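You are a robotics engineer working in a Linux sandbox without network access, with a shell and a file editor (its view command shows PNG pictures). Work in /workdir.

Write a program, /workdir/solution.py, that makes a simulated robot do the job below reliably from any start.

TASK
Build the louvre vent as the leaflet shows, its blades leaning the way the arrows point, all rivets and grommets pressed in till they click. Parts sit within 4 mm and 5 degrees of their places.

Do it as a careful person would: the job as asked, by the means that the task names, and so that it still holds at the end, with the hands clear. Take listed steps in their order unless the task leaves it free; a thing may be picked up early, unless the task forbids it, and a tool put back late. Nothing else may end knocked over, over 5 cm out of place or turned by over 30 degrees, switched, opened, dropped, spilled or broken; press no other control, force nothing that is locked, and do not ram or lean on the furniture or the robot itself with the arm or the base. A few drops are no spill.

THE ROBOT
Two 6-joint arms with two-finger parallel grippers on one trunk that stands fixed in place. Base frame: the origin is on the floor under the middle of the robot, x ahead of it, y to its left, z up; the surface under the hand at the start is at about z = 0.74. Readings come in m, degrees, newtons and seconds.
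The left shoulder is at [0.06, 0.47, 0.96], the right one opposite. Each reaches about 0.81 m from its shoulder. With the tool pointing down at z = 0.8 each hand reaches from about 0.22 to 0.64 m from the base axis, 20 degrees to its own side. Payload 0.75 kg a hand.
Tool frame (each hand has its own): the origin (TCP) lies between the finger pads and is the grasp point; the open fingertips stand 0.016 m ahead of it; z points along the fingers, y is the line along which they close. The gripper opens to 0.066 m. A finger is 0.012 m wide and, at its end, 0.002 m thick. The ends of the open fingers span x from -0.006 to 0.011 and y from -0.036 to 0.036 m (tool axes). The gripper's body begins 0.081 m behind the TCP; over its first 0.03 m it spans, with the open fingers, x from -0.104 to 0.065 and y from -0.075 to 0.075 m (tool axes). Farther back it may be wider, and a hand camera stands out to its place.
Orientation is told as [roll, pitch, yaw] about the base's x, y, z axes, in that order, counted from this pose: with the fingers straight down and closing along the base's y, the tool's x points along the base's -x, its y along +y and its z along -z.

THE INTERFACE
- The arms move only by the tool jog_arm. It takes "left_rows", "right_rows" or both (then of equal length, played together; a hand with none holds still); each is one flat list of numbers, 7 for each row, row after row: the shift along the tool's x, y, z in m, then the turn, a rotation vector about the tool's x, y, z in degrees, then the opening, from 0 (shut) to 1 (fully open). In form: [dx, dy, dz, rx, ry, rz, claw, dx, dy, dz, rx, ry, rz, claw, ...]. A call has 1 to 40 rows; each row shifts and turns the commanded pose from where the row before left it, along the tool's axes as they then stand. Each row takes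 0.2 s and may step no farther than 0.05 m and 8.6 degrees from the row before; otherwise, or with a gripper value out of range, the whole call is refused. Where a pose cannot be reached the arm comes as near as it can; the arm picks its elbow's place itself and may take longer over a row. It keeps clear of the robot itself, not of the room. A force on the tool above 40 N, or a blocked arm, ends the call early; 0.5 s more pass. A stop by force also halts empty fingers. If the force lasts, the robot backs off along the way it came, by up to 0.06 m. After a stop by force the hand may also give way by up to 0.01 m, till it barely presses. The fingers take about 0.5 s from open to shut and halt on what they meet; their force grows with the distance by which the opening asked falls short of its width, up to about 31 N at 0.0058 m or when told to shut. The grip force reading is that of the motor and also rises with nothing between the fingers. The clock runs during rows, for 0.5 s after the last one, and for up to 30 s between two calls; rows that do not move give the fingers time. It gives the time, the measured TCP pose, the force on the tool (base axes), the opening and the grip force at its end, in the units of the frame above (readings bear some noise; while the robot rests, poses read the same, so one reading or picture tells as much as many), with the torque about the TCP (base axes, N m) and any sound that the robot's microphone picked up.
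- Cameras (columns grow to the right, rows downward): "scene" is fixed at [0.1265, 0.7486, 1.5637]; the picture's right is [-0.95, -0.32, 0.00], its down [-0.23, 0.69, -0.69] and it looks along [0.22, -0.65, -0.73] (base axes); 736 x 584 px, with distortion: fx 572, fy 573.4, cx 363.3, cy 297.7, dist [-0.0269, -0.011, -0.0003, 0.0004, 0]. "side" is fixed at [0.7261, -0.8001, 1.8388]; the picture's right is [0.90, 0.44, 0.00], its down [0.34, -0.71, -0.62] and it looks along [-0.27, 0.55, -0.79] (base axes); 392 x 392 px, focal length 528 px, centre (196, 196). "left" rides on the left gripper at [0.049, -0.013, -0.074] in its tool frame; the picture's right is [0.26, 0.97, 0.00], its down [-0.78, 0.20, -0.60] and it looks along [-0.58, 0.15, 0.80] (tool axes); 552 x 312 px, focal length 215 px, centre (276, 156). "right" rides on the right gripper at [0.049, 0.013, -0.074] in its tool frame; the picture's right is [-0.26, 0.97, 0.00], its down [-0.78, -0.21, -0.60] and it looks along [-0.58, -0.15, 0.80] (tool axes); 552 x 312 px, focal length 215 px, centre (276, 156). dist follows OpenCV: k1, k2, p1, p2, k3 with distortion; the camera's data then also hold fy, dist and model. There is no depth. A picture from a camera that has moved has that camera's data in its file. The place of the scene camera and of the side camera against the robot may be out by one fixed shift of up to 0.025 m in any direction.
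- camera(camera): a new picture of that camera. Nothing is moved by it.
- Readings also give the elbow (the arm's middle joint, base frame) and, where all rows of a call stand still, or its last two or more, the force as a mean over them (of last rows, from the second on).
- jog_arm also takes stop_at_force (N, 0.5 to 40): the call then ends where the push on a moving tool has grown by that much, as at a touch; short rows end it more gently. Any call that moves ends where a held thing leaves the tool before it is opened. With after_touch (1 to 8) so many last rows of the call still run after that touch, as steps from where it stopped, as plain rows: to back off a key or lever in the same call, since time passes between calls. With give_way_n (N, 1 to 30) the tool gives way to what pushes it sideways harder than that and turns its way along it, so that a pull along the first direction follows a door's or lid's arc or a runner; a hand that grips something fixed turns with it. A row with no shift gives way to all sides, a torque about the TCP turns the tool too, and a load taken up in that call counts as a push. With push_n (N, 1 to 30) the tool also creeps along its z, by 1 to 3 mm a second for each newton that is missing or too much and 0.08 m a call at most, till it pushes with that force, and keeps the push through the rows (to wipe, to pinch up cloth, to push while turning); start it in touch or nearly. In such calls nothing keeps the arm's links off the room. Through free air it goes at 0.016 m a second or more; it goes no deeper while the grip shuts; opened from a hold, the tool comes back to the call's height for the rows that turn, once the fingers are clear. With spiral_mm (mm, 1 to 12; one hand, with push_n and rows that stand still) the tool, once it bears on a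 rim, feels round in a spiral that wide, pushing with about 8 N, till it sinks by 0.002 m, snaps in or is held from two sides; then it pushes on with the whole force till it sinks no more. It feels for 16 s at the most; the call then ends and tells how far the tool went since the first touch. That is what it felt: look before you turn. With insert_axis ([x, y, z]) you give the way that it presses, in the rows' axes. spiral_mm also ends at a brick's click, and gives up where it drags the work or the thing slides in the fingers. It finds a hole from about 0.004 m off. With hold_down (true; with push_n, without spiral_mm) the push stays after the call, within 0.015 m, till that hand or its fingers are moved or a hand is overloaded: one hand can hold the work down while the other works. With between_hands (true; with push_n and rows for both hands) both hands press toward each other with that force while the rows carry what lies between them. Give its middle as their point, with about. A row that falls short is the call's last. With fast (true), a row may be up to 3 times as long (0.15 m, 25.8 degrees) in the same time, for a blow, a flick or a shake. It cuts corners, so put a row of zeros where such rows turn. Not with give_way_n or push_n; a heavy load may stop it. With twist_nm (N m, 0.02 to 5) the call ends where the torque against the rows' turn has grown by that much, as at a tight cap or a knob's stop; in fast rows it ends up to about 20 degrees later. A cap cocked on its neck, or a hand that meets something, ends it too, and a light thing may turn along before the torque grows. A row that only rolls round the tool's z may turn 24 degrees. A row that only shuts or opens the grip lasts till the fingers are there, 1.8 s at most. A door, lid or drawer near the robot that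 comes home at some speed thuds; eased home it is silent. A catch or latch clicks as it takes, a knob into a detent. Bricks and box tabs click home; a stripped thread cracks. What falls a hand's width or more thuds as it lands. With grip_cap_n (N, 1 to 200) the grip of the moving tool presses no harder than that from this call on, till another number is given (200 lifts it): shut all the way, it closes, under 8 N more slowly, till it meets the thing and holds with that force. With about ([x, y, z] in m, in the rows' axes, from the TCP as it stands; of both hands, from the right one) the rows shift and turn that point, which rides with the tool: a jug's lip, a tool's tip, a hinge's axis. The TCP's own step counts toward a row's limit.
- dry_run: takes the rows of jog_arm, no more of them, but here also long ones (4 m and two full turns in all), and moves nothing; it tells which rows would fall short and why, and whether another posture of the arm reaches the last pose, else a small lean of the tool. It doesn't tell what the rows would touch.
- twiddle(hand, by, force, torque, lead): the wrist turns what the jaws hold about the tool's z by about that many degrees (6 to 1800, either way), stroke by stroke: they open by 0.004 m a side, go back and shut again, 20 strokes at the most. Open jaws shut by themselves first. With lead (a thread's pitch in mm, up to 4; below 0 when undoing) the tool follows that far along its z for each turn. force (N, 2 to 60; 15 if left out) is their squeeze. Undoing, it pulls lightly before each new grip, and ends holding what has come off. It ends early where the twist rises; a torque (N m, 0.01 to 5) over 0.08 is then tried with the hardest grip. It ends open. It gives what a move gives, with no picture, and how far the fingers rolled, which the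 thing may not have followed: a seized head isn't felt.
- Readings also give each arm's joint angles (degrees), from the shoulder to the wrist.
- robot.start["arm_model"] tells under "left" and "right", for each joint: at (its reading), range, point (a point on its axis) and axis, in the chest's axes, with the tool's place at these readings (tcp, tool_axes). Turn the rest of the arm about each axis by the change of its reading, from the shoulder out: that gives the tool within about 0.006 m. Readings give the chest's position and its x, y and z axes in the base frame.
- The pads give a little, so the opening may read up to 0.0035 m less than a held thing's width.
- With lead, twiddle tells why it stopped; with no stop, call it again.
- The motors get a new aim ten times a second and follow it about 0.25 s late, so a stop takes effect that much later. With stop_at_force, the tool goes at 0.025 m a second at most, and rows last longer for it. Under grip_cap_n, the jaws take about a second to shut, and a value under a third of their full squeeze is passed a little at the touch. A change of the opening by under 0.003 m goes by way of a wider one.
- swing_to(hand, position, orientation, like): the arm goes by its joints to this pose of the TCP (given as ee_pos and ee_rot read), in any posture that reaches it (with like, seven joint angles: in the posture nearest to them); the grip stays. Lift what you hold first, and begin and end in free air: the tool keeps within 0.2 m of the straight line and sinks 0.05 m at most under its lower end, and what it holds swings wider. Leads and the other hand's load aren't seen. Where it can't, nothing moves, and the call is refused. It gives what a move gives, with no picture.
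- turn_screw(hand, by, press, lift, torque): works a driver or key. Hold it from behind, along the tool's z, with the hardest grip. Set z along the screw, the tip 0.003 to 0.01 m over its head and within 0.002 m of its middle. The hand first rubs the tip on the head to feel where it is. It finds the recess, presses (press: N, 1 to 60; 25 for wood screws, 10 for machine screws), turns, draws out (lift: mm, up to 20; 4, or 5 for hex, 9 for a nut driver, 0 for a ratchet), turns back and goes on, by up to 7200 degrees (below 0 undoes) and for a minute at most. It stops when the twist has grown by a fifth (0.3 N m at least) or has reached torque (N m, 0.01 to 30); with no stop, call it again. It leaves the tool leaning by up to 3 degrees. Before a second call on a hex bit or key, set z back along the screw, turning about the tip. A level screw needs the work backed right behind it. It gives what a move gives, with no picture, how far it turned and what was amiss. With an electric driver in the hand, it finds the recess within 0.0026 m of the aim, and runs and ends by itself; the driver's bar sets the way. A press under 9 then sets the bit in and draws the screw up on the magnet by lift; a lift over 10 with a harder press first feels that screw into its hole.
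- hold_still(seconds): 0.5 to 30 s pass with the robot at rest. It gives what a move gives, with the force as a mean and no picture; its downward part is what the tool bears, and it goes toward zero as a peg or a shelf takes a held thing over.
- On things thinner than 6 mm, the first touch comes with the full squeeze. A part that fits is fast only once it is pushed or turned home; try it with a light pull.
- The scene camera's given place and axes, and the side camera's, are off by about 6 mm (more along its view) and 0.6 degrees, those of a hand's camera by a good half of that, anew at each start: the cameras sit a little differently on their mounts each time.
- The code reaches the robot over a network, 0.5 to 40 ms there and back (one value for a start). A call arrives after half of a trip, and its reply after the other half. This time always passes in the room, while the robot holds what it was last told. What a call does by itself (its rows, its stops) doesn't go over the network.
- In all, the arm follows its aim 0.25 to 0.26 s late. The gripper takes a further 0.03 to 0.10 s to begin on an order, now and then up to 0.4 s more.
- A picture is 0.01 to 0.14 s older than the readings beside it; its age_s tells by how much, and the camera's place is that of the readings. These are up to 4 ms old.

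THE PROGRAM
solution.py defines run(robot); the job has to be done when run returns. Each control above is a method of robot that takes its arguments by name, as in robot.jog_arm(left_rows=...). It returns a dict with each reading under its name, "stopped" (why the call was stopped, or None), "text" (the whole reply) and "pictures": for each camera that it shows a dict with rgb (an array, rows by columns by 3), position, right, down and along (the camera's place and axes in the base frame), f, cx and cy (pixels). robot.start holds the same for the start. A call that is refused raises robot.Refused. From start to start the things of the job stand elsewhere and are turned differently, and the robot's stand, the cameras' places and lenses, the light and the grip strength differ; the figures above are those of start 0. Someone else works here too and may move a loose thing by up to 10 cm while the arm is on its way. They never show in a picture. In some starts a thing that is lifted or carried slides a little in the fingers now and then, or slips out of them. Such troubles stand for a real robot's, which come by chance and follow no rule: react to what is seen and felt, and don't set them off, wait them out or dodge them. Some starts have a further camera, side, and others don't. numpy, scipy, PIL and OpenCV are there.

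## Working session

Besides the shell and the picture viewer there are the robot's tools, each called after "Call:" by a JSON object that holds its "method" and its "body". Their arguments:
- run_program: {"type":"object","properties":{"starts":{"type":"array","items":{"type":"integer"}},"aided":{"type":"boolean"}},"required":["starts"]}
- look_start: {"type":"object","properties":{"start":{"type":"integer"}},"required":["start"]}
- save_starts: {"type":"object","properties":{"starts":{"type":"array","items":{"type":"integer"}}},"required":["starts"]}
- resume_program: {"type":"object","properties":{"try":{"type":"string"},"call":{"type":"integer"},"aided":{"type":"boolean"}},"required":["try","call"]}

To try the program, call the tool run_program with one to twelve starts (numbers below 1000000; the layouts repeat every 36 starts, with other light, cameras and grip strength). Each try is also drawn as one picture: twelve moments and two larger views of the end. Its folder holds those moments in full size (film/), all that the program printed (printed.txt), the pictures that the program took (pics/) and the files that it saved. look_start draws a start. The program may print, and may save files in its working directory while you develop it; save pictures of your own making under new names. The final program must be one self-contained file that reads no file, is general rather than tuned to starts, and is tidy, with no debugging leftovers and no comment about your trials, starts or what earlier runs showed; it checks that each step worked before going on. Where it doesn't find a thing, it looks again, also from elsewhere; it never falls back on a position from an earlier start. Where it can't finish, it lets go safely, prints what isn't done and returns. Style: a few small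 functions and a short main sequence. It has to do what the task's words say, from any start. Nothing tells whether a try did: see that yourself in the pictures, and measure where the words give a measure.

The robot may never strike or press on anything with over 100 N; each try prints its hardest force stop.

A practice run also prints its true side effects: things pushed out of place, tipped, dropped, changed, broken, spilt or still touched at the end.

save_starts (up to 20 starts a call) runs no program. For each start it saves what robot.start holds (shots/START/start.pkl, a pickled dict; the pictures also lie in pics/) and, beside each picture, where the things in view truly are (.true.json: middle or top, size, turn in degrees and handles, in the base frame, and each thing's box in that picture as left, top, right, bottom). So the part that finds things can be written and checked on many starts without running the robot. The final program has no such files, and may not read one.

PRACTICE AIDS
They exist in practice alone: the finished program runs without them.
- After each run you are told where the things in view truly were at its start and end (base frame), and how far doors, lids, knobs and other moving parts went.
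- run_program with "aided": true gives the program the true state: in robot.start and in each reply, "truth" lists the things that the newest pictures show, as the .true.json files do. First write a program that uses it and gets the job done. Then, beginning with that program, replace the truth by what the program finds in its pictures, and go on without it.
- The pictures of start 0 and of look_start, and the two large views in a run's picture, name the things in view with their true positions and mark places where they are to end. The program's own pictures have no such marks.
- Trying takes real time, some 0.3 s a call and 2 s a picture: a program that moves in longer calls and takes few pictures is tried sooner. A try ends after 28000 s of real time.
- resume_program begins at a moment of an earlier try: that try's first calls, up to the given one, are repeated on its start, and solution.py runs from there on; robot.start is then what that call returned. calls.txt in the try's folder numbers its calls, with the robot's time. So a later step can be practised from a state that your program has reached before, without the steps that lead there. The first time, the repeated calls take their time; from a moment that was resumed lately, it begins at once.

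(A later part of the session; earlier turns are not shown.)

```bash
cd /workdir; cat src/j_hold.py src/k_main.py
```

```text
# ---------------------------------------------------------------- choosing a grasp

GAPE, NEVER, TRIES = 10, 1000, 14
Move = namedtuple("Move", "cost arm grasp seat turn")


def strain(arm, T):
    """What it costs the joints to take a pose and to come to it from above."""
    if T[2, 2] > -0.3:
        return NEVER
    margin = min(arm.margin(T), arm.margin(raised(T, 30)))
    awkward = abs(arm.joints(T)[5]) / 2 + 5 * abs(T[2, 1]) + 60 * max(0, T[2, 2] + 0.6)
    return NEVER if margin < 0 else max(0, 12 - margin) ** 2 / 12 + awkward


def easiest(arm, poses, opening, ignore):
    """The cost and the number of the best of some poses for the hand."""
    costs, best = [strain(arm, T) for T in poses], (NEVER, 0)
    for k in np.argsort(costs):
        if costs[k] >= best[0]:
            break
        room = arm.room(raised(poses[k], 3), opening * MM, ignore)
        best = min(best, (costs[k] + max(0, 4 - room) * 2 if room > 1 else NEVER, k))
    return best


def plan(cell, part, start, seats):
    """The cheapest way to take a part from the pose start to one of the seats with one grasp. Grasps that failed cost more."""
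    turns, best = part.kind.turns, Move(NEVER, None, None, None, None)
    for grasp, arm in itertools.product(part.kind.grasps, cell.arms):
        if grasp.cost >= best.cost:
            break
        taking, first = easiest(arm, [start @ T @ grasp.pose for T in turns], grasp.width + GAPE, [part])
        taking += 4 * part.tried[arm, grasp.cost]
        for seat in seats if grasp.cost + taking < best.cost else ():
            goal = seat.pose(seat.steps[-1])
            placing, last = easiest(arm, [goal @ T @ grasp.pose for T in turns], grasp.width + 4, [part])
            cost = grasp.cost + taking + placing + seat.cost
            if cost < best.cost:
                best = Move(cost, arm, grasp._replace(pose=turns[first] @ grasp.pose), seat, turns[last] @ inv(turns[first]))
    return best


def holes(cell):
    """The rivets' holes in the kit's plate."""
    return [Seat(cell.board, at(-150, 189.9 + 55 * k, PLATE), straight(15, 7, 3, 0)) for k in range(4)]


def free(cell, part, seats):
    return [seat for seat in seats if cell.clearance(raised(seat.pose(), 16)[None, :3, 3], [part]) > 14 * MM]


def rests(cell, part):
    """Free places where a part can be set down to be taken anew."""
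    def rest(place, cost=0):
        return Seat(cell.board, place, straight(5, 0.5), "rough", cost)

    if not part.kind.is_pin:
        places = {SCREEN: [at(-186, 0, 46.5)], FRAME: [at(10, 275, 0) @ spin(Z, yaw) for yaw in (0, 90, -90)]}
        return [rest(place) for place in places.get(part.kind, ())]
    shape, upright = part.shape, part.pose()[2, 2]
    spots = [at(x, y, 0) for x, y in ((-180, 125), (-180, -130), (-70, 180), (10, 290), (20, -285))]
    spots = [spot @ spin(Z, heading((cell.board.pose() @ spot)[:3, 3] - SHOULDERS["left" if spot[1, 3] > 0 else "right"])) for spot in spots]
    lying = [rest(spot @ at(0, 0, shape.radius) @ spin(Z, yaw) @ spin(Y, 90), 8) for spot in spots for yaw in (180, 0, 90, -90)]
    standing = [rest(spot @ at(0, 0, shape.stem), 2 if part.kind is GROMMET else 8) for spot in spots[:2]]
    return free(cell, part, lying * int(upright < 0.5) + (standing + holes(cell) * (part.kind is RIVET)) * int(upright > -0.5))


def next_move(cell, part, seats):
    """Plans the move to a seat or, where that is much easier, to a resting place on the way."""
    best = plan(cell, part, part.pose(), seats)
    for rest in rests(cell, part) if best.cost > 12 else ():
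        first = plan(cell, part, part.pose(), [rest])
        if first.cost + 5 < best.cost:
            cost = first.cost + min(plan(cell, part, rest.pose(), seats).cost, 100) + 5
            best = first._replace(cost=cost) if cost < best.cost else best
    return best


# ---------------------------------------------------------------- picking up and putting down

def take_hold(arm, thing, grasp):
    """Shuts the fingers on a thing, steering by the hand's camera. Tells whether they hold it."""
    def over(mm):
        return raised(thing.pose() @ grasp.pose, mm)

    arm.claw = (grasp.width + GAPE) * MM / FULL_OPENING
    arm.travel(over(55))
    for height, within in ((55, 6), (22, 2.5)):
        arm.settle(over(height), within)
        if not arm.look(thing):
            return False
        arm.settle(over(height), within / 1.5)
    arm.glide(over(0), 0.03)
    arm.settle(over(0), 1.0, 4)
    arm.grip(0)
    return grips(arm, grasp)


def grips(arm, grasp):
    return abs(arm.opening / MM - grasp.width + 1) < min(2.5, grasp.width / 2.1)


def pick(arm, part, grasp):
    if not take_hold(arm, part, grasp):
        part.lose(arm.cell)
        raise Trouble(f"the {part.name} is not where it was")
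    arm.held, arm.undo = part, Move(0, arm, grasp, Seat(part.carrier, part.place.value, straight(5, 0.5), "rough"), np.eye(4))
    place = inv(arm.pose()) @ part.pose()
    part.hand_over(arm, moved_doubt(inv(place) @ pose(FINGERTIP), doubt_of([1, 0.6, 1], [1.2, 2, 1])), place)
    arm.glide(raised(arm.pose(), 20), 0.04)


def observe(move):
    """Looks at the seat and at the held part, which may have slid between the fingers. Tells whether both were seen."""
    arm, part, carrier = move.arm, move.arm.held, move.seat.carrier
    if not grips(arm, move.grasp):
        raise Trouble(f"the {part.name} slipped out of the hand")
    slide = moved_doubt(inv(part.place.value) @ pose(FINGERTIP), doubt_of([0.6, 0.05, 0.6], [0.1, 1.2, 0.1]))
    part.place.fade(1, slide)
    eyes = [arm] if arm.other().parked else [arm.other(), arm]
    seat_seen = any([eye.look(carrier) for eye in eyes])
    edge_on = part.kind is BLADE and len(eyes) > 1
    return any([eye.view.sees(part, (part.place, 50 * slide)) for eye in eyes[:2 - edge_on]]) and (seat_seen or move.seat.manner == "rough")


def tool_for(move, step):
    """The hand's pose that holds the part at a step on its way into the seat."""
    return move.seat.pose(step) @ move.turn @ inv(move.arm.held.place.value)


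def lag(part, T, way):
    """By how many mm a part's worst corner lies short of the pose T, or beside it."""
    points = part.shape.surface()
    misses = (carry(part.pose(), points) - carry(T, points)) / MM
    return max((misses @ way).max(), 0.75 * np.linalg.norm(np.cross(misses, way), axis=1).max())


def advance(move, step):
    """Moves the held part on by a step, with a light push if need be. Tells whether it got there without catching."""
    arm, seat, T = move.arm, move.seat, tool_for(move, step)
    for force in (0, 3):
        arm.glide(T, 0.02, push=-seat.way() * force)
        if seat.manner == "watched":
            observe(move)
        if lag(arm.held, seat.pose(step) @ move.turn, seat.way()) < 2.8:
            return True
    return False


def cramped(move):
    """Tells whether the part has slid so far between the fingers that the hand no longer fits at the seat."""
    arm, part = move.arm, move.arm.held
    slid = gap(move.grasp.pose, inv(part.place.value)) / np.repeat([4 * MM, 5 * DEG], 3)
    return np.abs(slid).max() > 1 and easiest(arm, [tool_for(move, move.seat.steps[-1])], move.grasp.width + 4, [part])[0] >= NEVER


def enter(move):
    """Lines the held part up and moves it in. Where it catches, it is lifted and tried again a little aside."""
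    arm, seat, first = move.arm, move.seat, move.seat.steps[0]
    arm.travel(raised(tool_for(move, first), 18))
    if seat.manner == "watched":
        watch(arm.other(), seat.pose(first)[:3, 3])
    observe(move)
    for attempt in range(TRIES):
        aside = at(*0.5 * np.sqrt(attempt) * np.array([np.cos(2.4 * attempt), np.sin(2.4 * attempt)]), 0)
        if cramped(move):
            raise Trouble(f"the {arm.held.name} has slid between the fingers")
        arm.settle(raised(tool_for(move, first), 1), 2)
        if not observe(move):
            raise Trouble(f"the {arm.held.name} is not seen over its place")
        arm.settle(tool_for(move, aside @ first), 0.8)
        for count, step in enumerate(seat.steps[1:], 1):
            if not advance(move, aside @ step):
                break
        else:
            return
        for step in reversed(seat.steps[:count]):
            arm.glide(tool_for(move, aside @ step), 0.04, push=np.zeros(3))
    raise Trouble(f"the {arm.held.name} does not go in")


def press(move, T, forces, snaps):
    """Pushes toward the seat at a pose, harder and harder, till the count of snaps has risen, and then eases off."""
    arm, way = move.arm, move.seat.way()
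    for force in forces:
        if arm.cell.snaps <= snaps:
            arm.glide(T, 0.03, push=-way * force)
    arm.glide(arm.pose(), push=-way)


def release(move):
    """Opens the fingers a little, draws them back and opens them wider."""
    arm, part = move.arm, move.arm.held
    expect(move, part)
    arm.held = None
    arm.grip(move.grasp.width + 5)
    arm.glide(pose(move.seat.way() * 30 * MM) @ arm.pose())
    arm.claw = (move.grasp.width + 25) * MM / FULL_OPENING
    arm.glide(raised(arm.pose(), 12))


def expect(move, part):
    """Takes a part to have dropped into its seat."""
    fall = np.linalg.norm(move.seat.steps[-1][:3, 3]) / MM
    part.hand_over(move.seat.carrier, doubt_of([1, 1, 1 + fall / 5], [1, 1, 0.7]), move.seat.place @ move.turn)
    move.arm.cell.jolt()


def thumb(move, part, T, forces, snaps):
    """Presses a part home with the shut fingertips. The hand would hold it there at the pose T."""
    def back(mm):
        return pose(move.seat.way() * mm * MM) @ T

    arm = move.arm
    expect(move, part)
    top = next(mm for mm in range(3, 60) if part.shape.distance(carry(inv(part.pose()) @ back(mm), hand_points(0))) > 0)
    arm.grip(0)
    arm.travel(back(top + 25))
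    arm.settle(back(top + 5 + np.linalg.norm(move.seat.steps[-1][:3, 3]) / MM), 1.2)
    press(move, back(top - 1), forces, snaps)
    arm.claw = 0.2
    arm.glide(back(top + 35))


def sits(move, part):
    """Tells whether a part is seen in its seat, from where a hand is or else from above."""
    def seated(view):
        return view.sees(part) and lag(part, move.seat.pose() @ move.turn, move.seat.way()) < 4

    eye = move.arm if move.arm.other().parked else move.arm.other()
    eye.look(part.carrier)
    return seated(eye.view) or seated(look_at(eye.cell, part.pose()[:3, 3], 0.2))


def put(move):
    arm, part, cell, manner, snaps = move.arm, move.arm.held, move.arm.cell, move.seat.manner, move.arm.cell.snaps
    enter(move)
    home = tool_for(move, np.eye(4))
    if manner == "snaps":
        press(move, home, (5, 10, 16), snaps)
    release(move)
    if manner == "snaps" and cell.snaps <= snaps:
        thumb(move, part, home, (5, 12, 20, 28), snaps)
        if cell.snaps <= snaps:
            raise Trouble(f"the {part.name} does not click")
    if not sits(move, part) and manner in ("plain", "watched"):
        thumb(move, part, home, (3,), snaps)
        if not sits(move, part):
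            raise Trouble(f"the {part.name} does not sit in its place")


def bring(cell, part, seats):
    """Brings a part to one of the seats, by way of resting places if need be."""
    find(cell, part)
    for _ in range(5):
        move = next_move(cell, part, seats)
        if move.cost >= NEVER:
            break
        part.tried[move.arm, move.grasp.cost] += 1
        pick(move.arm, part, move.grasp)
        put(move)
        part.tried.clear()
        if move.seat in seats:
            return
    raise Trouble(f"the {part.name} could not be brought to its place")


# ---------------------------------------------------------------- when something goes amiss

def put_back(arm):
    """Sets the held part down where it was taken from. If it hangs askew, the ground levels it."""
    move, part = arm.undo, arm.held
    slid = carry(inv(part.place.value), FINGERTIP) - carry(move.grasp.pose, FINGERTIP)
    part.place.value = inv(pose(slid) @ move.grasp.pose)
    arm.glide(raised(arm.pose(), 50))
    arm.travel(raised(tool_for(move, np.eye(4)), 60))
    for height in (45, 20):
        arm.look()
        arm.settle(raised(tool_for(move, np.eye(4)), height), 1.2)
    arm.glide(tool_for(move, move.seat.steps[-1]), 0.02, push=np.zeros(3))
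    release(move)


def clear_hands(cell):
    for arm in cell.arms:
        if arm.held and grips(arm, arm.undo.grasp):
            put_back(arm)
        elif arm.held:
            arm.held.lose(cell)
            arm.held = None
        if arm.pose()[2, 3] < 0.9:
            arm.grip(arm.opening / MM + 5)
            arm.glide(raised(arm.pose(), 30))


def recover(cell):
    """Empties and lifts the hands, and makes sure of the board's place."""
    clear_hands(cell)
    if not look_at(cell, cell.housing.pose()[:3, 3], 0.3).sees(cell.housing):
        find_housing(cell, cell.board)


def insist(cell, step, *arguments):
    """Does a step, and begins it anew when it goes amiss."""
    for attempt in range(5):
        try:
            if attempt:
                recover(cell)
            return step(cell, *arguments)
        except Trouble as trouble:
            print(f"{trouble}; that was attempt {attempt + 1}")
            last = trouble
    raise last


# ---------------------------------------------------------------- sliding the board

SWERVE = 0.85
RAILS = [Grasp(grasp_at((x, side * 54.7, 6), lean), 14, cost) for x, lean, cost in ((-185, 0, 0), (-223, 20, 3)) for side in (-1, 1)]


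def pull(arm, way):
    """Moves the gripped board along a level way, learning the force that it takes. Tells how far it went."""
    start, push, count = arm.pose(), 14 * unit(way), int(np.linalg.norm(way) / 0.008) + 1
    for share in np.r_[np.arange(1, count + 1) / count, 1]:
        goal = pose(way * share) @ start
        arm.glide(goal, 0.04, push)
        push = np.clip(push + 800 * (goal - arm.pose())[:3, 3], [-26, -10, -4], [26, 10, 4])
    arm.relax()
    return (arm.pose() - start)[:3, 3] * [1, 1, 0]


def next_leg(cell, goal):
    """The arm, the rail and the way for the next stretch. Each rail turns the board a little, so they are used by turns."""
    way, askew, legs = (goal - cell.board.pose())[:3, 3], gap(cell.board.pose(), goal)[5], []
    riding = [thing for thing in cell.things if thing is cell.board or thing.carrier not in (None, cell.table)]
    for arm, rail in itertools.product(cell.arms, RAILS):
        mends = -np.sign(rail.pose[1, 3] * way[0]) * askew / SWERVE
        length = np.clip((abs(way[0]) + mends) / 2 + 0.004, min(0.02, abs(way[0])), min(0.07, abs(way[0])))
        leg, T = np.array([np.sign(way[0]) * length, np.clip(way[1], -0.05 * length, 0.05 * length), 0]), cell.board.pose() @ rail.pose
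        cost = rail.cost + sum(easiest(arm, [end], rail.width + GAPE, ignore)[0] for end, ignore in ((T, []), (pose(leg) @ T, riding)))
        legs.append((cost - 300 * mends, arm, rail, leg))
    cost, *leg = min(legs, key=lambda leg: leg[0])
    if cost > NEVER / 2:
        raise Trouble("no hand can slide the board")
    return leg


def slide_board(cell, goal, within):
    """Slides the board, with all that is on it, by the rails of its comb rack, to within so many mm of the pose goal()."""
    board = cell.board
    for _ in range(10):
        if abs(goal()[0, 3] - board.pose()[0, 3]) < within * MM:
            return
        arm, rail, leg = next_leg(cell, goal())
        if not take_hold(arm, board, rail):
            raise Trouble("the board was not gripped")
        moved, hold = pull(arm, leg), pose(rail.pose[:3, 3])
        arm.grip(rail.width + GAPE)
        swerve = hold @ spin(Z, -np.sign(hold[1, 3]) * SWERVE * moved[0] / DEG) @ inv(hold)
        board.place.value = inv(cell.table.pose()) @ pose(moved) @ board.pose() @ swerve
        board.loosen([2.5, 2.5, 0.1], [0.02, 0.02, 1.2], hold)
        arm.glide(raised(arm.pose(), 50))
        arm.claw = 1.0
        arm.move(raised(board.pose() @ grasp_at((-120, rail.pose[1, 3] / MM, 0), 20), 170))
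        arm.look(board)
    raise Trouble("the board does not slide")


# ---------------------------------------------------------------- the job

WORKING_DISTANCE = 0.463
CORNERS = ((1, -1), (-1, -1), (1, 1), (-1, 1))


def survey(cell):
    for arm in cell.arms:
        calibrate(arm)
    find_housing(cell, cell.table)
    orient(cell, cell.housing, (0, 118, FOOT))
    for arm in cell.arms:
        arm.travel(raised(cell.board.pose() @ hand_pose((-0.15, arm.side * 0.12, 0), -arm.side * 10, 15), 150))
        arm.look()
    insist(cell, find, cell.frame)


def gather_rivets(cell, effort):
    """Stands the loose rivets that take less than this effort in the plate's holes, where they ride safely with the board."""
    insist(cell, seek, *cell.rivets)
    for rivet in cell.rivets:
        seats = free(cell, rivet, holes(cell))
        stowed = any(np.linalg.norm((seat.pose() - rivet.pose())[:3, 3]) < 3 * MM for seat in seats)
        if not stowed and not rivet.lost() and next_move(cell, rivet, seats).cost < effort:
            insist(cell, bring, rivet, seats)


def bring_kit_near(cell):
    """The housing's far side is out of reach, so the board is drawn towards the robot."""
    gather_rivets(cell, 60)
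    insist(cell, slide_board, lambda: shift(min(WORKING_DISTANCE - cell.table.pose()[0, 3], 0)) @ cell.table.pose(), 9)
    gather_rivets(cell, NEVER)


def tilted(*steps):
    """Steps from shifts along x, y and z in mm and tilts about x and y in degrees."""
    return [at(x, y, z) @ spin(X, roll) @ spin(Y, pitch) for x, y, z, roll, pitch in steps]


def fit_grommets(cell):
    for grommet, (x, y) in zip(cell.grommets, CORNERS):
        insist(cell, bring, grommet, [Seat(cell.housing, at(x * 55, y * 122, FOOT), straight(9, 1), "snaps")])


def fit_screen(cell):
    """The screen goes in by a corner. Its near edge is laid against a wall and then against the ribs, and the far edge follows."""
    steps = tilted((3, 2.5, 71, 3, -8), (3, 2.5, 62.5, 3, -8), (3, -2, 62.5, 3, -8), (3, -2, 56, 0, -8), (3, 0, 48, 0, -8),
                   (-2.5, 0, 48, 0, -8), (-2.5, 0, 36, 0, -8), (-2, 0, 24, 0, -8), (0, 0, 10, 0, 0), (0, 0, 1, 0, 0))
    insist(cell, bring, cell.screen, [Seat(cell.housing, at(0, 0, FOOT), steps, "watched")])


def fit_combs(cell):
    """A comb goes in clear of its wall, is laid against it and slides down behind the ribs."""
    for comb, side in zip(cell.combs, (-1, 1)):
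        steps = [at(0, -side * inward, out) for out, inward in ((51.5, 2.5), (43, 2.5), (42, -0.5), (34, -0.5), (27, 0), (21.5, 0))]
        insist(cell, bring, comb, [Seat(cell.housing, at(0, side * 86, FOOT + 4.5) @ spin(Z, -90), steps, "watched")])
        cell.landmarks.append(comb)


def fit_blades(cell):
    """One end of a blade is lowered into a slot's mouth and laid against the wall. The other end follows, and it slides down."""
    slant = spin(Y, -SLOT_LEAN)
    steps = tilted((-19.4, 2.5, 37.5, 2.5, 0), (-18.9, 2.5, 28.4, 2.5, 0), (-18.9, -1.5, 28.4, 2.5, 0), (-18.9, -1.5, 24.5, 0, 0))
    steps += straight(25, 19, 13, way=slant[:3, 2])
    for blade, slot in zip(cell.blades, (2, 1, 0, 5, 4, 3)):
        right, left = [comb.place.value[:3, 3] for comb in cell.combs]
        between = pose((left + right) * [0.5, 0, 0.5]) @ spin(Z, heading(left - right) - 90)
        insist(cell, bring, blade, [Seat(cell.housing, between @ at(-49 + 23.95 * slot, 0, 19.2) @ slant, steps, "watched")])


def fit_frame(cell):
    """The frame's skirt is hooked over one corner of the housing and drawn against both walls there, and then the frame is levelled."""
    cell.frame.loosen([4, 4, 1], [1, 1, 2])
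    steps = tilted((-2.5, -2.5, 23, 2.5, -3), (-2.5, -2.5, 13.8, 2.5, -3), (-2.5, 2, 13.8, 2.5, -3), (-2.5, 2, 8.5, 0, -3),
                   (2, 0.7, 8.5, 0, -3), (1.8, 0.3, 5, 0, 0), (0, 0, 4.5, 0, 0), (0, 0, 3, 0, 0))
    insist(cell, bring, cell.frame, [Seat(cell.housing, at(0, 0, RIM - 9), steps, "watched")])
    cell.landmarks[2:] = [cell.frame]


def fit_rivets(cell):
    for rivet, (x, y) in zip(sorted(cell.rivets, key=lambda rivet: rivet.pose()[1, 3]), CORNERS):
        insist(cell, bring, rivet, [Seat(cell.frame, at(x * 94, y * 62, 12), straight(15, 7, 3, 0), "snaps")])


def clear_away(cell):
    """Lets go of everything, returns the board to its place and draws the hands back."""
    clear_hands(cell)
    insist(cell, slide_board, cell.table.pose, 8)
    for arm in cell.arms:
        arm.park()


STEPS = [survey, bring_kit_near, fit_grommets, fit_screen, fit_combs, fit_blades, fit_frame, fit_rivets]


def run(robot):
    cell = Cell(robot)
    for steps in (STEPS, [clear_away]):
        for done, step in enumerate(steps):
            try:
                step(cell)
            except Trouble as trouble:
                print(f"Not done, because {trouble}:", ", ".join(left.__name__.replace("_", " ") for left in steps[done:]))
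                break
```

```bash
cd /workdir; cat src/a_geom.py src/e_shapes.py src/f_belief.py
```

```text
import itertools
from collections import Counter, namedtuple

import cv2
import numpy as np
from scipy.spatial.transform import Rotation

MM = 1e-3
DEG = np.pi / 180
X, Y, Z = np.eye(3)
SIGNS = list(itertools.product((-1, 1), repeat=2))


# ---------------------------------------------------------------- poses

def unit(v):
    return np.asarray(v, float) / np.linalg.norm(v)


def turn(vector):
    return Rotation.from_rotvec(vector).as_matrix()


def pose(place=(0, 0, 0), axes=np.eye(3)):
    T = np.eye(4)
    T[:3, :3], T[:3, 3] = axes, place
    return T


def shift(x=0.0, y=0.0, z=0.0):
    return pose((x, y, z))


def spin(axis, degrees):
    return pose(axes=turn(np.asarray(axis) * degrees * DEG))


def inv(T):
    return pose(-T[:3, :3].T @ T[:3, 3], T[:3, :3].T)


def carry(T, points):
    return np.asarray(points) @ T[:3, :3].T + T[:3, 3]


def nudge(twist):
    """The pose made of a shift and a rotation vector."""
    return pose(twist[:3], turn(twist[3:]))


def gap(A, B):
    """The shift and rotation vector that lead from pose A to pose B, in A's axes."""
    D = inv(A) @ B
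    return np.r_[D[:3, 3], Rotation.from_matrix(D[:3, :3]).as_rotvec()]


def adjoint(T):
    """Takes a small twist from the frame T into the frame that T is given in."""
    R = T[:3, :3]
    return np.block([[R, np.cross(T[:3, 3], R.T).T], [np.zeros((3, 3)), R]])


def moved_doubt(T, doubt):
    return adjoint(T) @ doubt @ adjoint(T).T


def doubt_of(mm, degrees):
    """A pose's covariance from its spreads along and about the axes."""
    return np.diag(np.r_[np.ones(3) * mm * MM, np.ones(3) * degrees * DEG] ** 2)


def heading(v):
    return np.arctan2(v[1], v[0]) / DEG


def wrap(degrees, period=360):
    return (degrees + period / 2) % period - period / 2


# ---------------------------------------------------------------- the kit's shapes (mm; x away from the robot, z up from each foot)

TABLE, PLATE, FOOT, RIM, SLOT_LEAN = -12, 14, 10, 62, 36.5


def at(x, y, z):
    return shift(x * MM, y * MM, z * MM)


def robot_shape():
    """The robot's platform with the arms' feet and the space between them, in the base frame."""
    robot = Shape().solid((-200, 190), (-650, 650), (760, 840)).solid((-200, 110), (-560, 560), (840, 960))
    for s in (-1, 1):
        robot.solid((-40, 150), (s * 380, s * 560), (840, 1000))
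    return robot


def hand_shape():
    """A nearly shut hand with its cameras and its wrist, in the tool's frame."""
    hand = Shape().solid((-8, 12), (-15, 15), (15, -5)).solid((-16, 17), (-27, 27), (-5, -25)).solid((-25, 30), (-46, 46), (-25, -63))
    hand.solid((-20, 20), (-75, 75), (-63, -85)).solid((20, 65), (-25, 25), (-63, -85))
    return hand.solid((-104, -20), (-25, 25), (-85, -125)).solid((-35, 35), (-40, 40), (-85, -235))


def table_shape():
    """The table, the leaflet that leans on it and room for whatever else lies there, round the board's first place."""
    table = Shape().solid((-270, 500), (-900, 900), (-50, TABLE))
    heights = (TABLE, -4, 8, 26, 60, 100, 150, 200, 250, 310)
    for low, high in zip(heights, heights[1:]):
        table.solid((177 + 0.58 * low, 450), (-310, 150), (TABLE, high))
    return table.solid((200, 450), (-900, 900), (TABLE, 50)).solid((-270, 500), (-900, -415), (TABLE, 40))


def board_shape():
    board = Shape().block((-245, 124), (-399, 399), (TABLE, 0))
    board.block((-225, -130), (166.7, 381), (0, PLATE))
    for k in range(4):
        board.ring(-150, 189.9 + 55 * k, PLATE, 3.3)
    for s in (-1, 1):
        board.block((-230, -135), (s * 47.8, s * 61.8), (0, 14)).block((-235, -50), (-285 + s * 62.3, -285 + s * 76.8), (0, 14))
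    for s, t in SIGNS:
        board.path([(s * x, t * y, 7.7) for x, y in ((64, 139), (64, 150.7), (98, 150.7), (98, 113.6), (86.5, 113.6))])
        board.solid((s * 64, s * 98), (t * 139, t * 150.7), (0, 7.7)).solid((s * 86.5, s * 98), (t * 113.6, t * 150.7), (0, 7.7))
    return board


def housing_shape():
    """With its arrows pointing to -x."""
    housing = Shape().rect((-103.4, 103.4), (-94.8, 94.8), RIM).rect((-81.4, 81.4), (-91.5, 91.5), RIM)
    housing.rect((-67.8, 67.8), (-77.4, 77.4), FOOT).rect((-67.8, 67.8), (-77.4, 77.4), 7)
    for s in (-1, 1):
        housing.solid((s * 81.4, s * 84.5), (-94.8, 94.8), (0, RIM)).solid((-84.5, 84.5), (s * 91.5, s * 94.8), (0, RIM))
        housing.solid((s * 81.4, s * 103.4), (-94.8, 94.8), (59, RIM)).solid((-85.6, 85.6), (s * 91.5, s * 138.2), (0, FOOT))
        housing.solid((s * 67.8, s * 81.4), (-91.5, 91.5), (7, FOOT)).solid((-81.4, 81.4), (s * 77.4, s * 91.5), (7, FOOT))
        housing.rect((-85.6, 85.6), (s * 94.8, s * 138.2), FOOT).rect((-24.8, 24.8), (s * 106.1, s * 129.6), FOOT)
        arrow = ((21.5, 0), (2, 9.3), (2, 3.2), (-21.3, 3.2), (-21.3, -3.2), (2, -3.2), (2, -9.3))
        housing.path([(-x, s * 117.9 + y, FOOT) for x, y in arrow], closed=True)
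        housing.path([(s * 84.5, -94.8, 0), (s * 84.5, 94.8, 0)])
    for s, t in SIGNS:
        housing.ring(s * 55, t * 122, FOOT, 4.3).ring(s * 94, t * 62, RIM, 2.9).path([(s * 84.5, t * 94.8, FOOT), (s * 84.5, t * 94.8, 59)])
    return housing


def comb_shape():
    """Lengthwise along y, with the tops of its slots leaning to -y."""
    outline, slope = [(-77.5, 0), (-80.7, 3), (-80.7, 46.2)], np.tan(SLOT_LEAN * DEG)
    for y in -71.4 + 23.95 * np.arange(6):
        outline += [(y, 46.2), (y + 27.6 * slope, 18.6), (y + 27.6 * slope + 4, 18.6), (y + 6, 43.5), (y + 6, 46.2)]
    outline += [(80.7, 46.2), (80.7, 3), (77.5, 0)]
    comb = Shape().solid((-5.3, 5.3), (-80.7, 80.7), (0, 46.2))
    for x in (-5.3, 5.3):
        comb.path([(x, y, z) for y, z in outline], closed=True)
    for y in [y for y, z in outline if z > 46]:
        comb.path([(-5.3, y, 46.2), (5.3, y, 46.2)])
    return comb


def blade_shape():
    """Lengthwise along y, standing on the edge that has the ears."""
    blade = Shape().solid((-1.3, 1.3), (-90, 90), (0, 30.5)).solid((-1.3, 1.3), (-72, 72), (0, 46.3))
    half = [(90, 0), (90, 30.5), (72, 30.5), (72, 46.3)]
    for x in (-1.3, 1.3):
        blade.path([(x, y, z) for y, z in half] + [(x, -y, z) for y, z in half[::-1]], closed=True)
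    return blade


def screen_shape():
    screen = Shape().rect((-76.5, 76.5), (-90.2, 90.2), 3).solid((-76.5, 76.5), (-90.2, 90.2), (0, 3))
    for s in (-1, 1):
        screen.rect((-66, 66), (s * 6.6, s * 79.5), 3)
    return screen.block((-19.5, 19.5), (-5.6, 5.6), (3, 17.5))


def frame_shape():
    frame = Shape().rect((-106, 106), (-98.2, 98.2), 12).rect((-78, 78), (-74, 74), 12).block((79, 83), (-39, 39), (12, 36))
    for s in (-1, 1):
        frame.solid((s * 78, s * 106), (-98.2, 98.2), (9, 12)).solid((-106, 106), (s * 74, s * 98.2), (9, 12))
        frame.solid((-106, 106), (s * 96, s * 98.2), (0, 12)).solid((s * 104, s * 106), (-98.2, 98.2), (0, 12))
    for s, t in SIGNS:
        frame.ring(s * 94, t * 62, 12, 3.2)
    return frame


class Pin(Shape):
    """A round head with a bevelled top on a tapered stem; its origin lies under the head."""

    def __init__(self, radius, height, bevel, stem_radius, stem, bore=0):
        super().__init__()
        self.radius, self.height, self.stem, self.bore = radius, height, stem, bore
        self.profiles = (((radius, 0), (radius, height - bevel[1]), (radius - bevel[0], height)),
                         ((stem_radius - 0.8, -stem), (stem_radius, 1.5 - stem), (stem_radius, 0)))
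        for r, zs in ((radius, (0, height)), (stem_radius, (-stem, 0))):
            self.solid((-0.85 * r, 0.85 * r), (-0.85 * r, 0.85 * r), zs)

    def seen_from(self, eye):
        """The rims and flanks that show from this place."""
        outline, facing, away, up = Shape(), np.arctan2(eye[1], eye[0]), np.hypot(*eye[:2]) / MM, eye[2] / MM
        for profile in self.profiles:
            flanks = [np.arccos(np.clip((r + (R - r) / (H - h) * (up - h)) / away, -1, 1)) for (r, h), (R, H) in zip(profile, profile[1:])]
            halves = [np.pi * (up < profile[0][1]), *flanks, np.pi * (up > profile[-1][1])]
            for (r, z), half in zip(profile, np.maximum(halves[:-1], halves[1:])):
                angles = facing + np.linspace(-half, half, int(half * np.sqrt(r)) + 3)
                outline.path(np.c_[1.02 * r * np.cos(angles), 1.02 * r * np.sin(angles), z + 0 * angles])
            for ends, half, side in [(profile[k:k + 2], flanks[k], side) for k in (0, 1) for side in (-1, 1) if 0 < flanks[k] < np.pi]:
                outline.path([(r * np.cos(facing + side * half), r * np.sin(facing + side * half), z) for r, z in ends], piece=4)
        if self.bore and up > self.height:
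            outline.ring(0, 0, self.height, self.bore)
        middles = outline.edges.mean(1)
        rays = middles[:, None] + np.linspace(0.5, 25, 30)[:, None] * MM * unit(eye)
        inside = (np.hypot(rays[..., 0], rays[..., 1]) < self.radius * MM) & (np.abs(rays[..., 2] / MM - self.height / 2) < self.height / 2)
        on_stem = (middles[:, 2] < 1e-6) & (np.hypot(*middles.T[:2]) < 0.7 * self.radius * MM)
        outline.edges = outline.edges[~(inside.any(1) & on_stem)]
        return outline


# ---------------------------------------------------------------- what is known, and how surely

SEEN, FOUND, CLEAR = 0.47, 0.55, 0.63
HAND_SHAPE = hand_shape()


class Belief:
    """A Kalman filter over unknowns of six numbers each: poses, and the errors of joint readings."""

    def __init__(self):
        self.guesses, self.doubt = [], np.zeros((0, 0))

    def linearise(self, function):
        T, slopes = function(), np.zeros((6, len(self.doubt)))
        for guess in self.guesses:
            value = guess.value
            guess.bump(np.arange(1, 7) * 1e-4)
            matters = np.abs(function() - T).max() > 1e-9
            for k in range(6 * matters):
                guess.value = value
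                guess.bump(np.eye(6)[k] * 1e-5)
                slopes[:, guess.slot.start + k] = gap(T, function()) / 1e-5
            guess.value = value
        return T, slopes

    def update(self, slopes, before, change, after):
        """Takes in that a pose with these slopes moved by change, and its doubt from before to after."""
        gain = self.doubt @ slopes.T @ np.linalg.inv(before)
        self.doubt = self.doubt - gain @ (before - after) @ gain.T
        self.doubt = (self.doubt + self.doubt.T) / 2
        for guess in self.guesses:
            guess.bump(gain[guess.slot] @ change)

    def measure(self, function, T, noise):
        """Takes in that the pose function() was found to be T."""
        prior, slopes = self.linearise(function)
        before = slopes @ self.doubt @ slopes.T + doubt_of(0.2, 0.1)
        share = before @ np.linalg.inv(before + noise)
        self.update(slopes, before, share @ gap(prior, T), before - share @ before)

    def widened(self, slack):
        """The doubt if some guesses had shifted unnoticed, each within its slack."""
        doubt = self.doubt.copy()
        for guess, more in slack:
            doubt[guess.slot, guess.slot] += more
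        return doubt


class Guess:
    def __init__(self, belief, value, doubt):
        self.belief, self.slot = belief, slice(len(belief.doubt), len(belief.doubt) + 6)
        belief.guesses.append(self)
        belief.doubt = np.pad(belief.doubt, (0, 6))
        self.reset(value, doubt)

    def reset(self, value, doubt):
        self.value = value
        self.fade(0, doubt)

    def fade(self, keep, doubt):
        self.belief.doubt[self.slot] *= keep
        self.belief.doubt[:, self.slot] *= keep
        self.belief.doubt[self.slot, self.slot] += doubt

    def bump(self, change):
        self.value = self.value + change if self.value.ndim == 1 else self.value @ nudge(change)


class Thing:
    """Something with a shape. Its place is told in the frame of what carries it: another thing, a hand or the room."""

    def __init__(self, cell, name, shape, carrier, place, doubt):
        self.name, self.shape, self.carrier, self.place = name, shape, carrier, Guess(cell.belief, place, doubt)
        cell.things.append(self)

    def pose(self):
        return self.carrier.pose() @ self.place.value if self.carrier else self.place.value

    def hand_over(self, carrier, doubt, place=None):
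        self.place.reset(inv(carrier.pose()) @ self.pose() if place is None else place, doubt)
        self.carrier = carrier

    def loosen(self, mm, degrees, about=np.eye(4)):
        self.place.fade(1, moved_doubt(about, doubt_of(mm, degrees)))


class View:
    """One picture from a hand's camera."""

    def __init__(self, arm):
        picture = arm.cell.robot.camera(camera=arm.hand)["pictures"][arm.hand]
        axes = Rotation.from_matrix(np.array([picture[key] for key in ("right", "down", "along")]).T).as_matrix()
        arm.note(pose(picture["position"], axes) @ inv(MOUNTS[arm.hand]))
        self.arm, self.cell, self.image = arm, arm.cell, edge_image(picture["rgb"])
        self.blocked = finger_mask(arm.mount.value, arm.opening)

    def place_of(self, thing):
        return inv(self.arm.eye()) @ thing.pose()

    def others(self, thing):
        things = [other for other in self.cell.things if other is not thing and len(other.shape.edges)]
        return [(other.shape, self.place_of(other)) for other in things] + [(HAND_SHAPE, inv(self.arm.eye()) @ self.arm.other().pose())]

    def odds(self, thing, turned):
        """Log odds of the picture's edges if the thing were turned so."""
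        T = self.place_of(thing) @ turned
        probes = Probes(self.image, self.blocked, in_sight(thing.shape, T, self.others(thing)), T, 4)
        return probes.weight @ probes.evidence[:, 6:11].max(1) if probes.count else 0

    def fit(self, shape, function, others=(), slack=()):
        """Matches a shape that is expected at the camera-frame pose function(), and learns from it if it is there.

        If the match is not clear, it is tried again with the slack, and that fit is taken if it is much better."""
        belief, best = self.cell.belief, None
        prior, slopes = belief.linearise(function)
        outline, bar = in_sight(shape, prior, others), SEEN
        for doubt in [belief.doubt] + [belief.widened(slack)] * bool(slack):
            before = slopes @ doubt @ slopes.T + doubt_of(0.2, 0.1)
            T, after, quality = match(self.image, self.blocked, outline, prior, before)
            if quality > bar:
                best, belief.doubt = (before, gap(prior, T), after), doubt
            if quality > CLEAR:
                break
            bar = max(0.6, quality + 0.11)
        if best:
            belief.update(slopes, *best)
        return best is not None

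    def sees(self, thing, *slack):
        return self.fit(thing.shape, lambda: self.place_of(thing), self.others(thing), slack)

    def locate(self):
        """Learns where the camera is from all the landmarks at once."""
        board, whole = self.cell.board, Shape()
        whole.edges = np.concatenate([carry(inv(board.pose()) @ thing.pose(), thing.shape.edges) for thing in self.cell.landmarks])
        return self.fit(whole, lambda: self.place_of(board), self.others(None), [(self.arm.flex, doubt_of(5, 1))])

    def best_of(self, shape, poses, doubt, others=()):
        """The quality and the fitted pose of the best of some poses in the room."""
        fits = [match(self.image, self.blocked, in_sight(shape, T, others), T, doubt) for T in inv(self.arm.eye()) @ np.reshape(poses, (-1, 4, 4))]
        return max(((quality, self.arm.eye() @ T) for T, _, quality in fits), key=lambda fit: fit[0], default=(0, None))

    def likeliest(self, shape, poses, count):
        """A few unlike ones out of very many poses in the room."""
        order, chosen = np.argsort(-sweep(self.image, self.blocked, shape, inv(self.arm.eye()) @ poses)), []
        while len(order) and len(chosen) < count:
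            chosen.append(poses[order[0]])
            order = order[np.abs(poses[order] - chosen[-1])[:, :3].reshape(-1, 12) @ np.tile([0.05, 0.05, 0.05, 1], 3) > 0.02]
        return chosen

    def blobs(self, tint, least):
        """Points just over the board's plane where something small has more of this tint than what is round it, strongest first."""
        xs, ys = np.meshgrid(np.arange(-0.3, 0.25, 0.002), np.arange(-0.44, 0.6, 0.002))
        points = carry(self.cell.board.pose(), np.dstack([xs, ys, np.full_like(xs, 0.008)]))
        pixels = project(carry(inv(self.arm.eye()), points)).astype(np.float32)
        tone = cv2.remap(self.image @ np.float32(tint), pixels, None, cv2.INTER_LINEAR, borderMode=cv2.BORDER_REPLICATE)
        tone, unseen = cv2.GaussianBlur(tone, (0, 0), 1.7), cv2.remap(self.blocked.view(np.uint8), pixels, None, cv2.INTER_NEAREST, borderValue=1)
        around = np.sort([np.roll(tone, (round(10 * np.sin(a)), round(10 * np.cos(a))), (0, 1)) for a in np.arange(10) * np.pi / 5], 0)
        score = np.where(unseen | (tone < least), 0, tone - around[-3])
        peaks = (score > 0.55) & (score == cv2.dilate(score, np.ones((13, 13))))
        return points[peaks][np.argsort(-(score + tone)[peaks])]


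def flat_places(middle, reach, yaws, step=0.006):
    """A grid of poses round the pose middle, shifted and turned in the level plane."""
    shifts = [shift(x, y) for x in np.arange(-reach[0], reach[0] + 1e-6, step) for y in np.arange(-reach[1], reach[1] + 1e-6, step)]
    turned = [pose(middle[:3, 3], turn(Z * yaw * DEG) @ middle[:3, :3]) for yaw in yaws]
    return (np.array(shifts)[:, None] @ np.array(turned)).reshape(-1, 4, 4)
```

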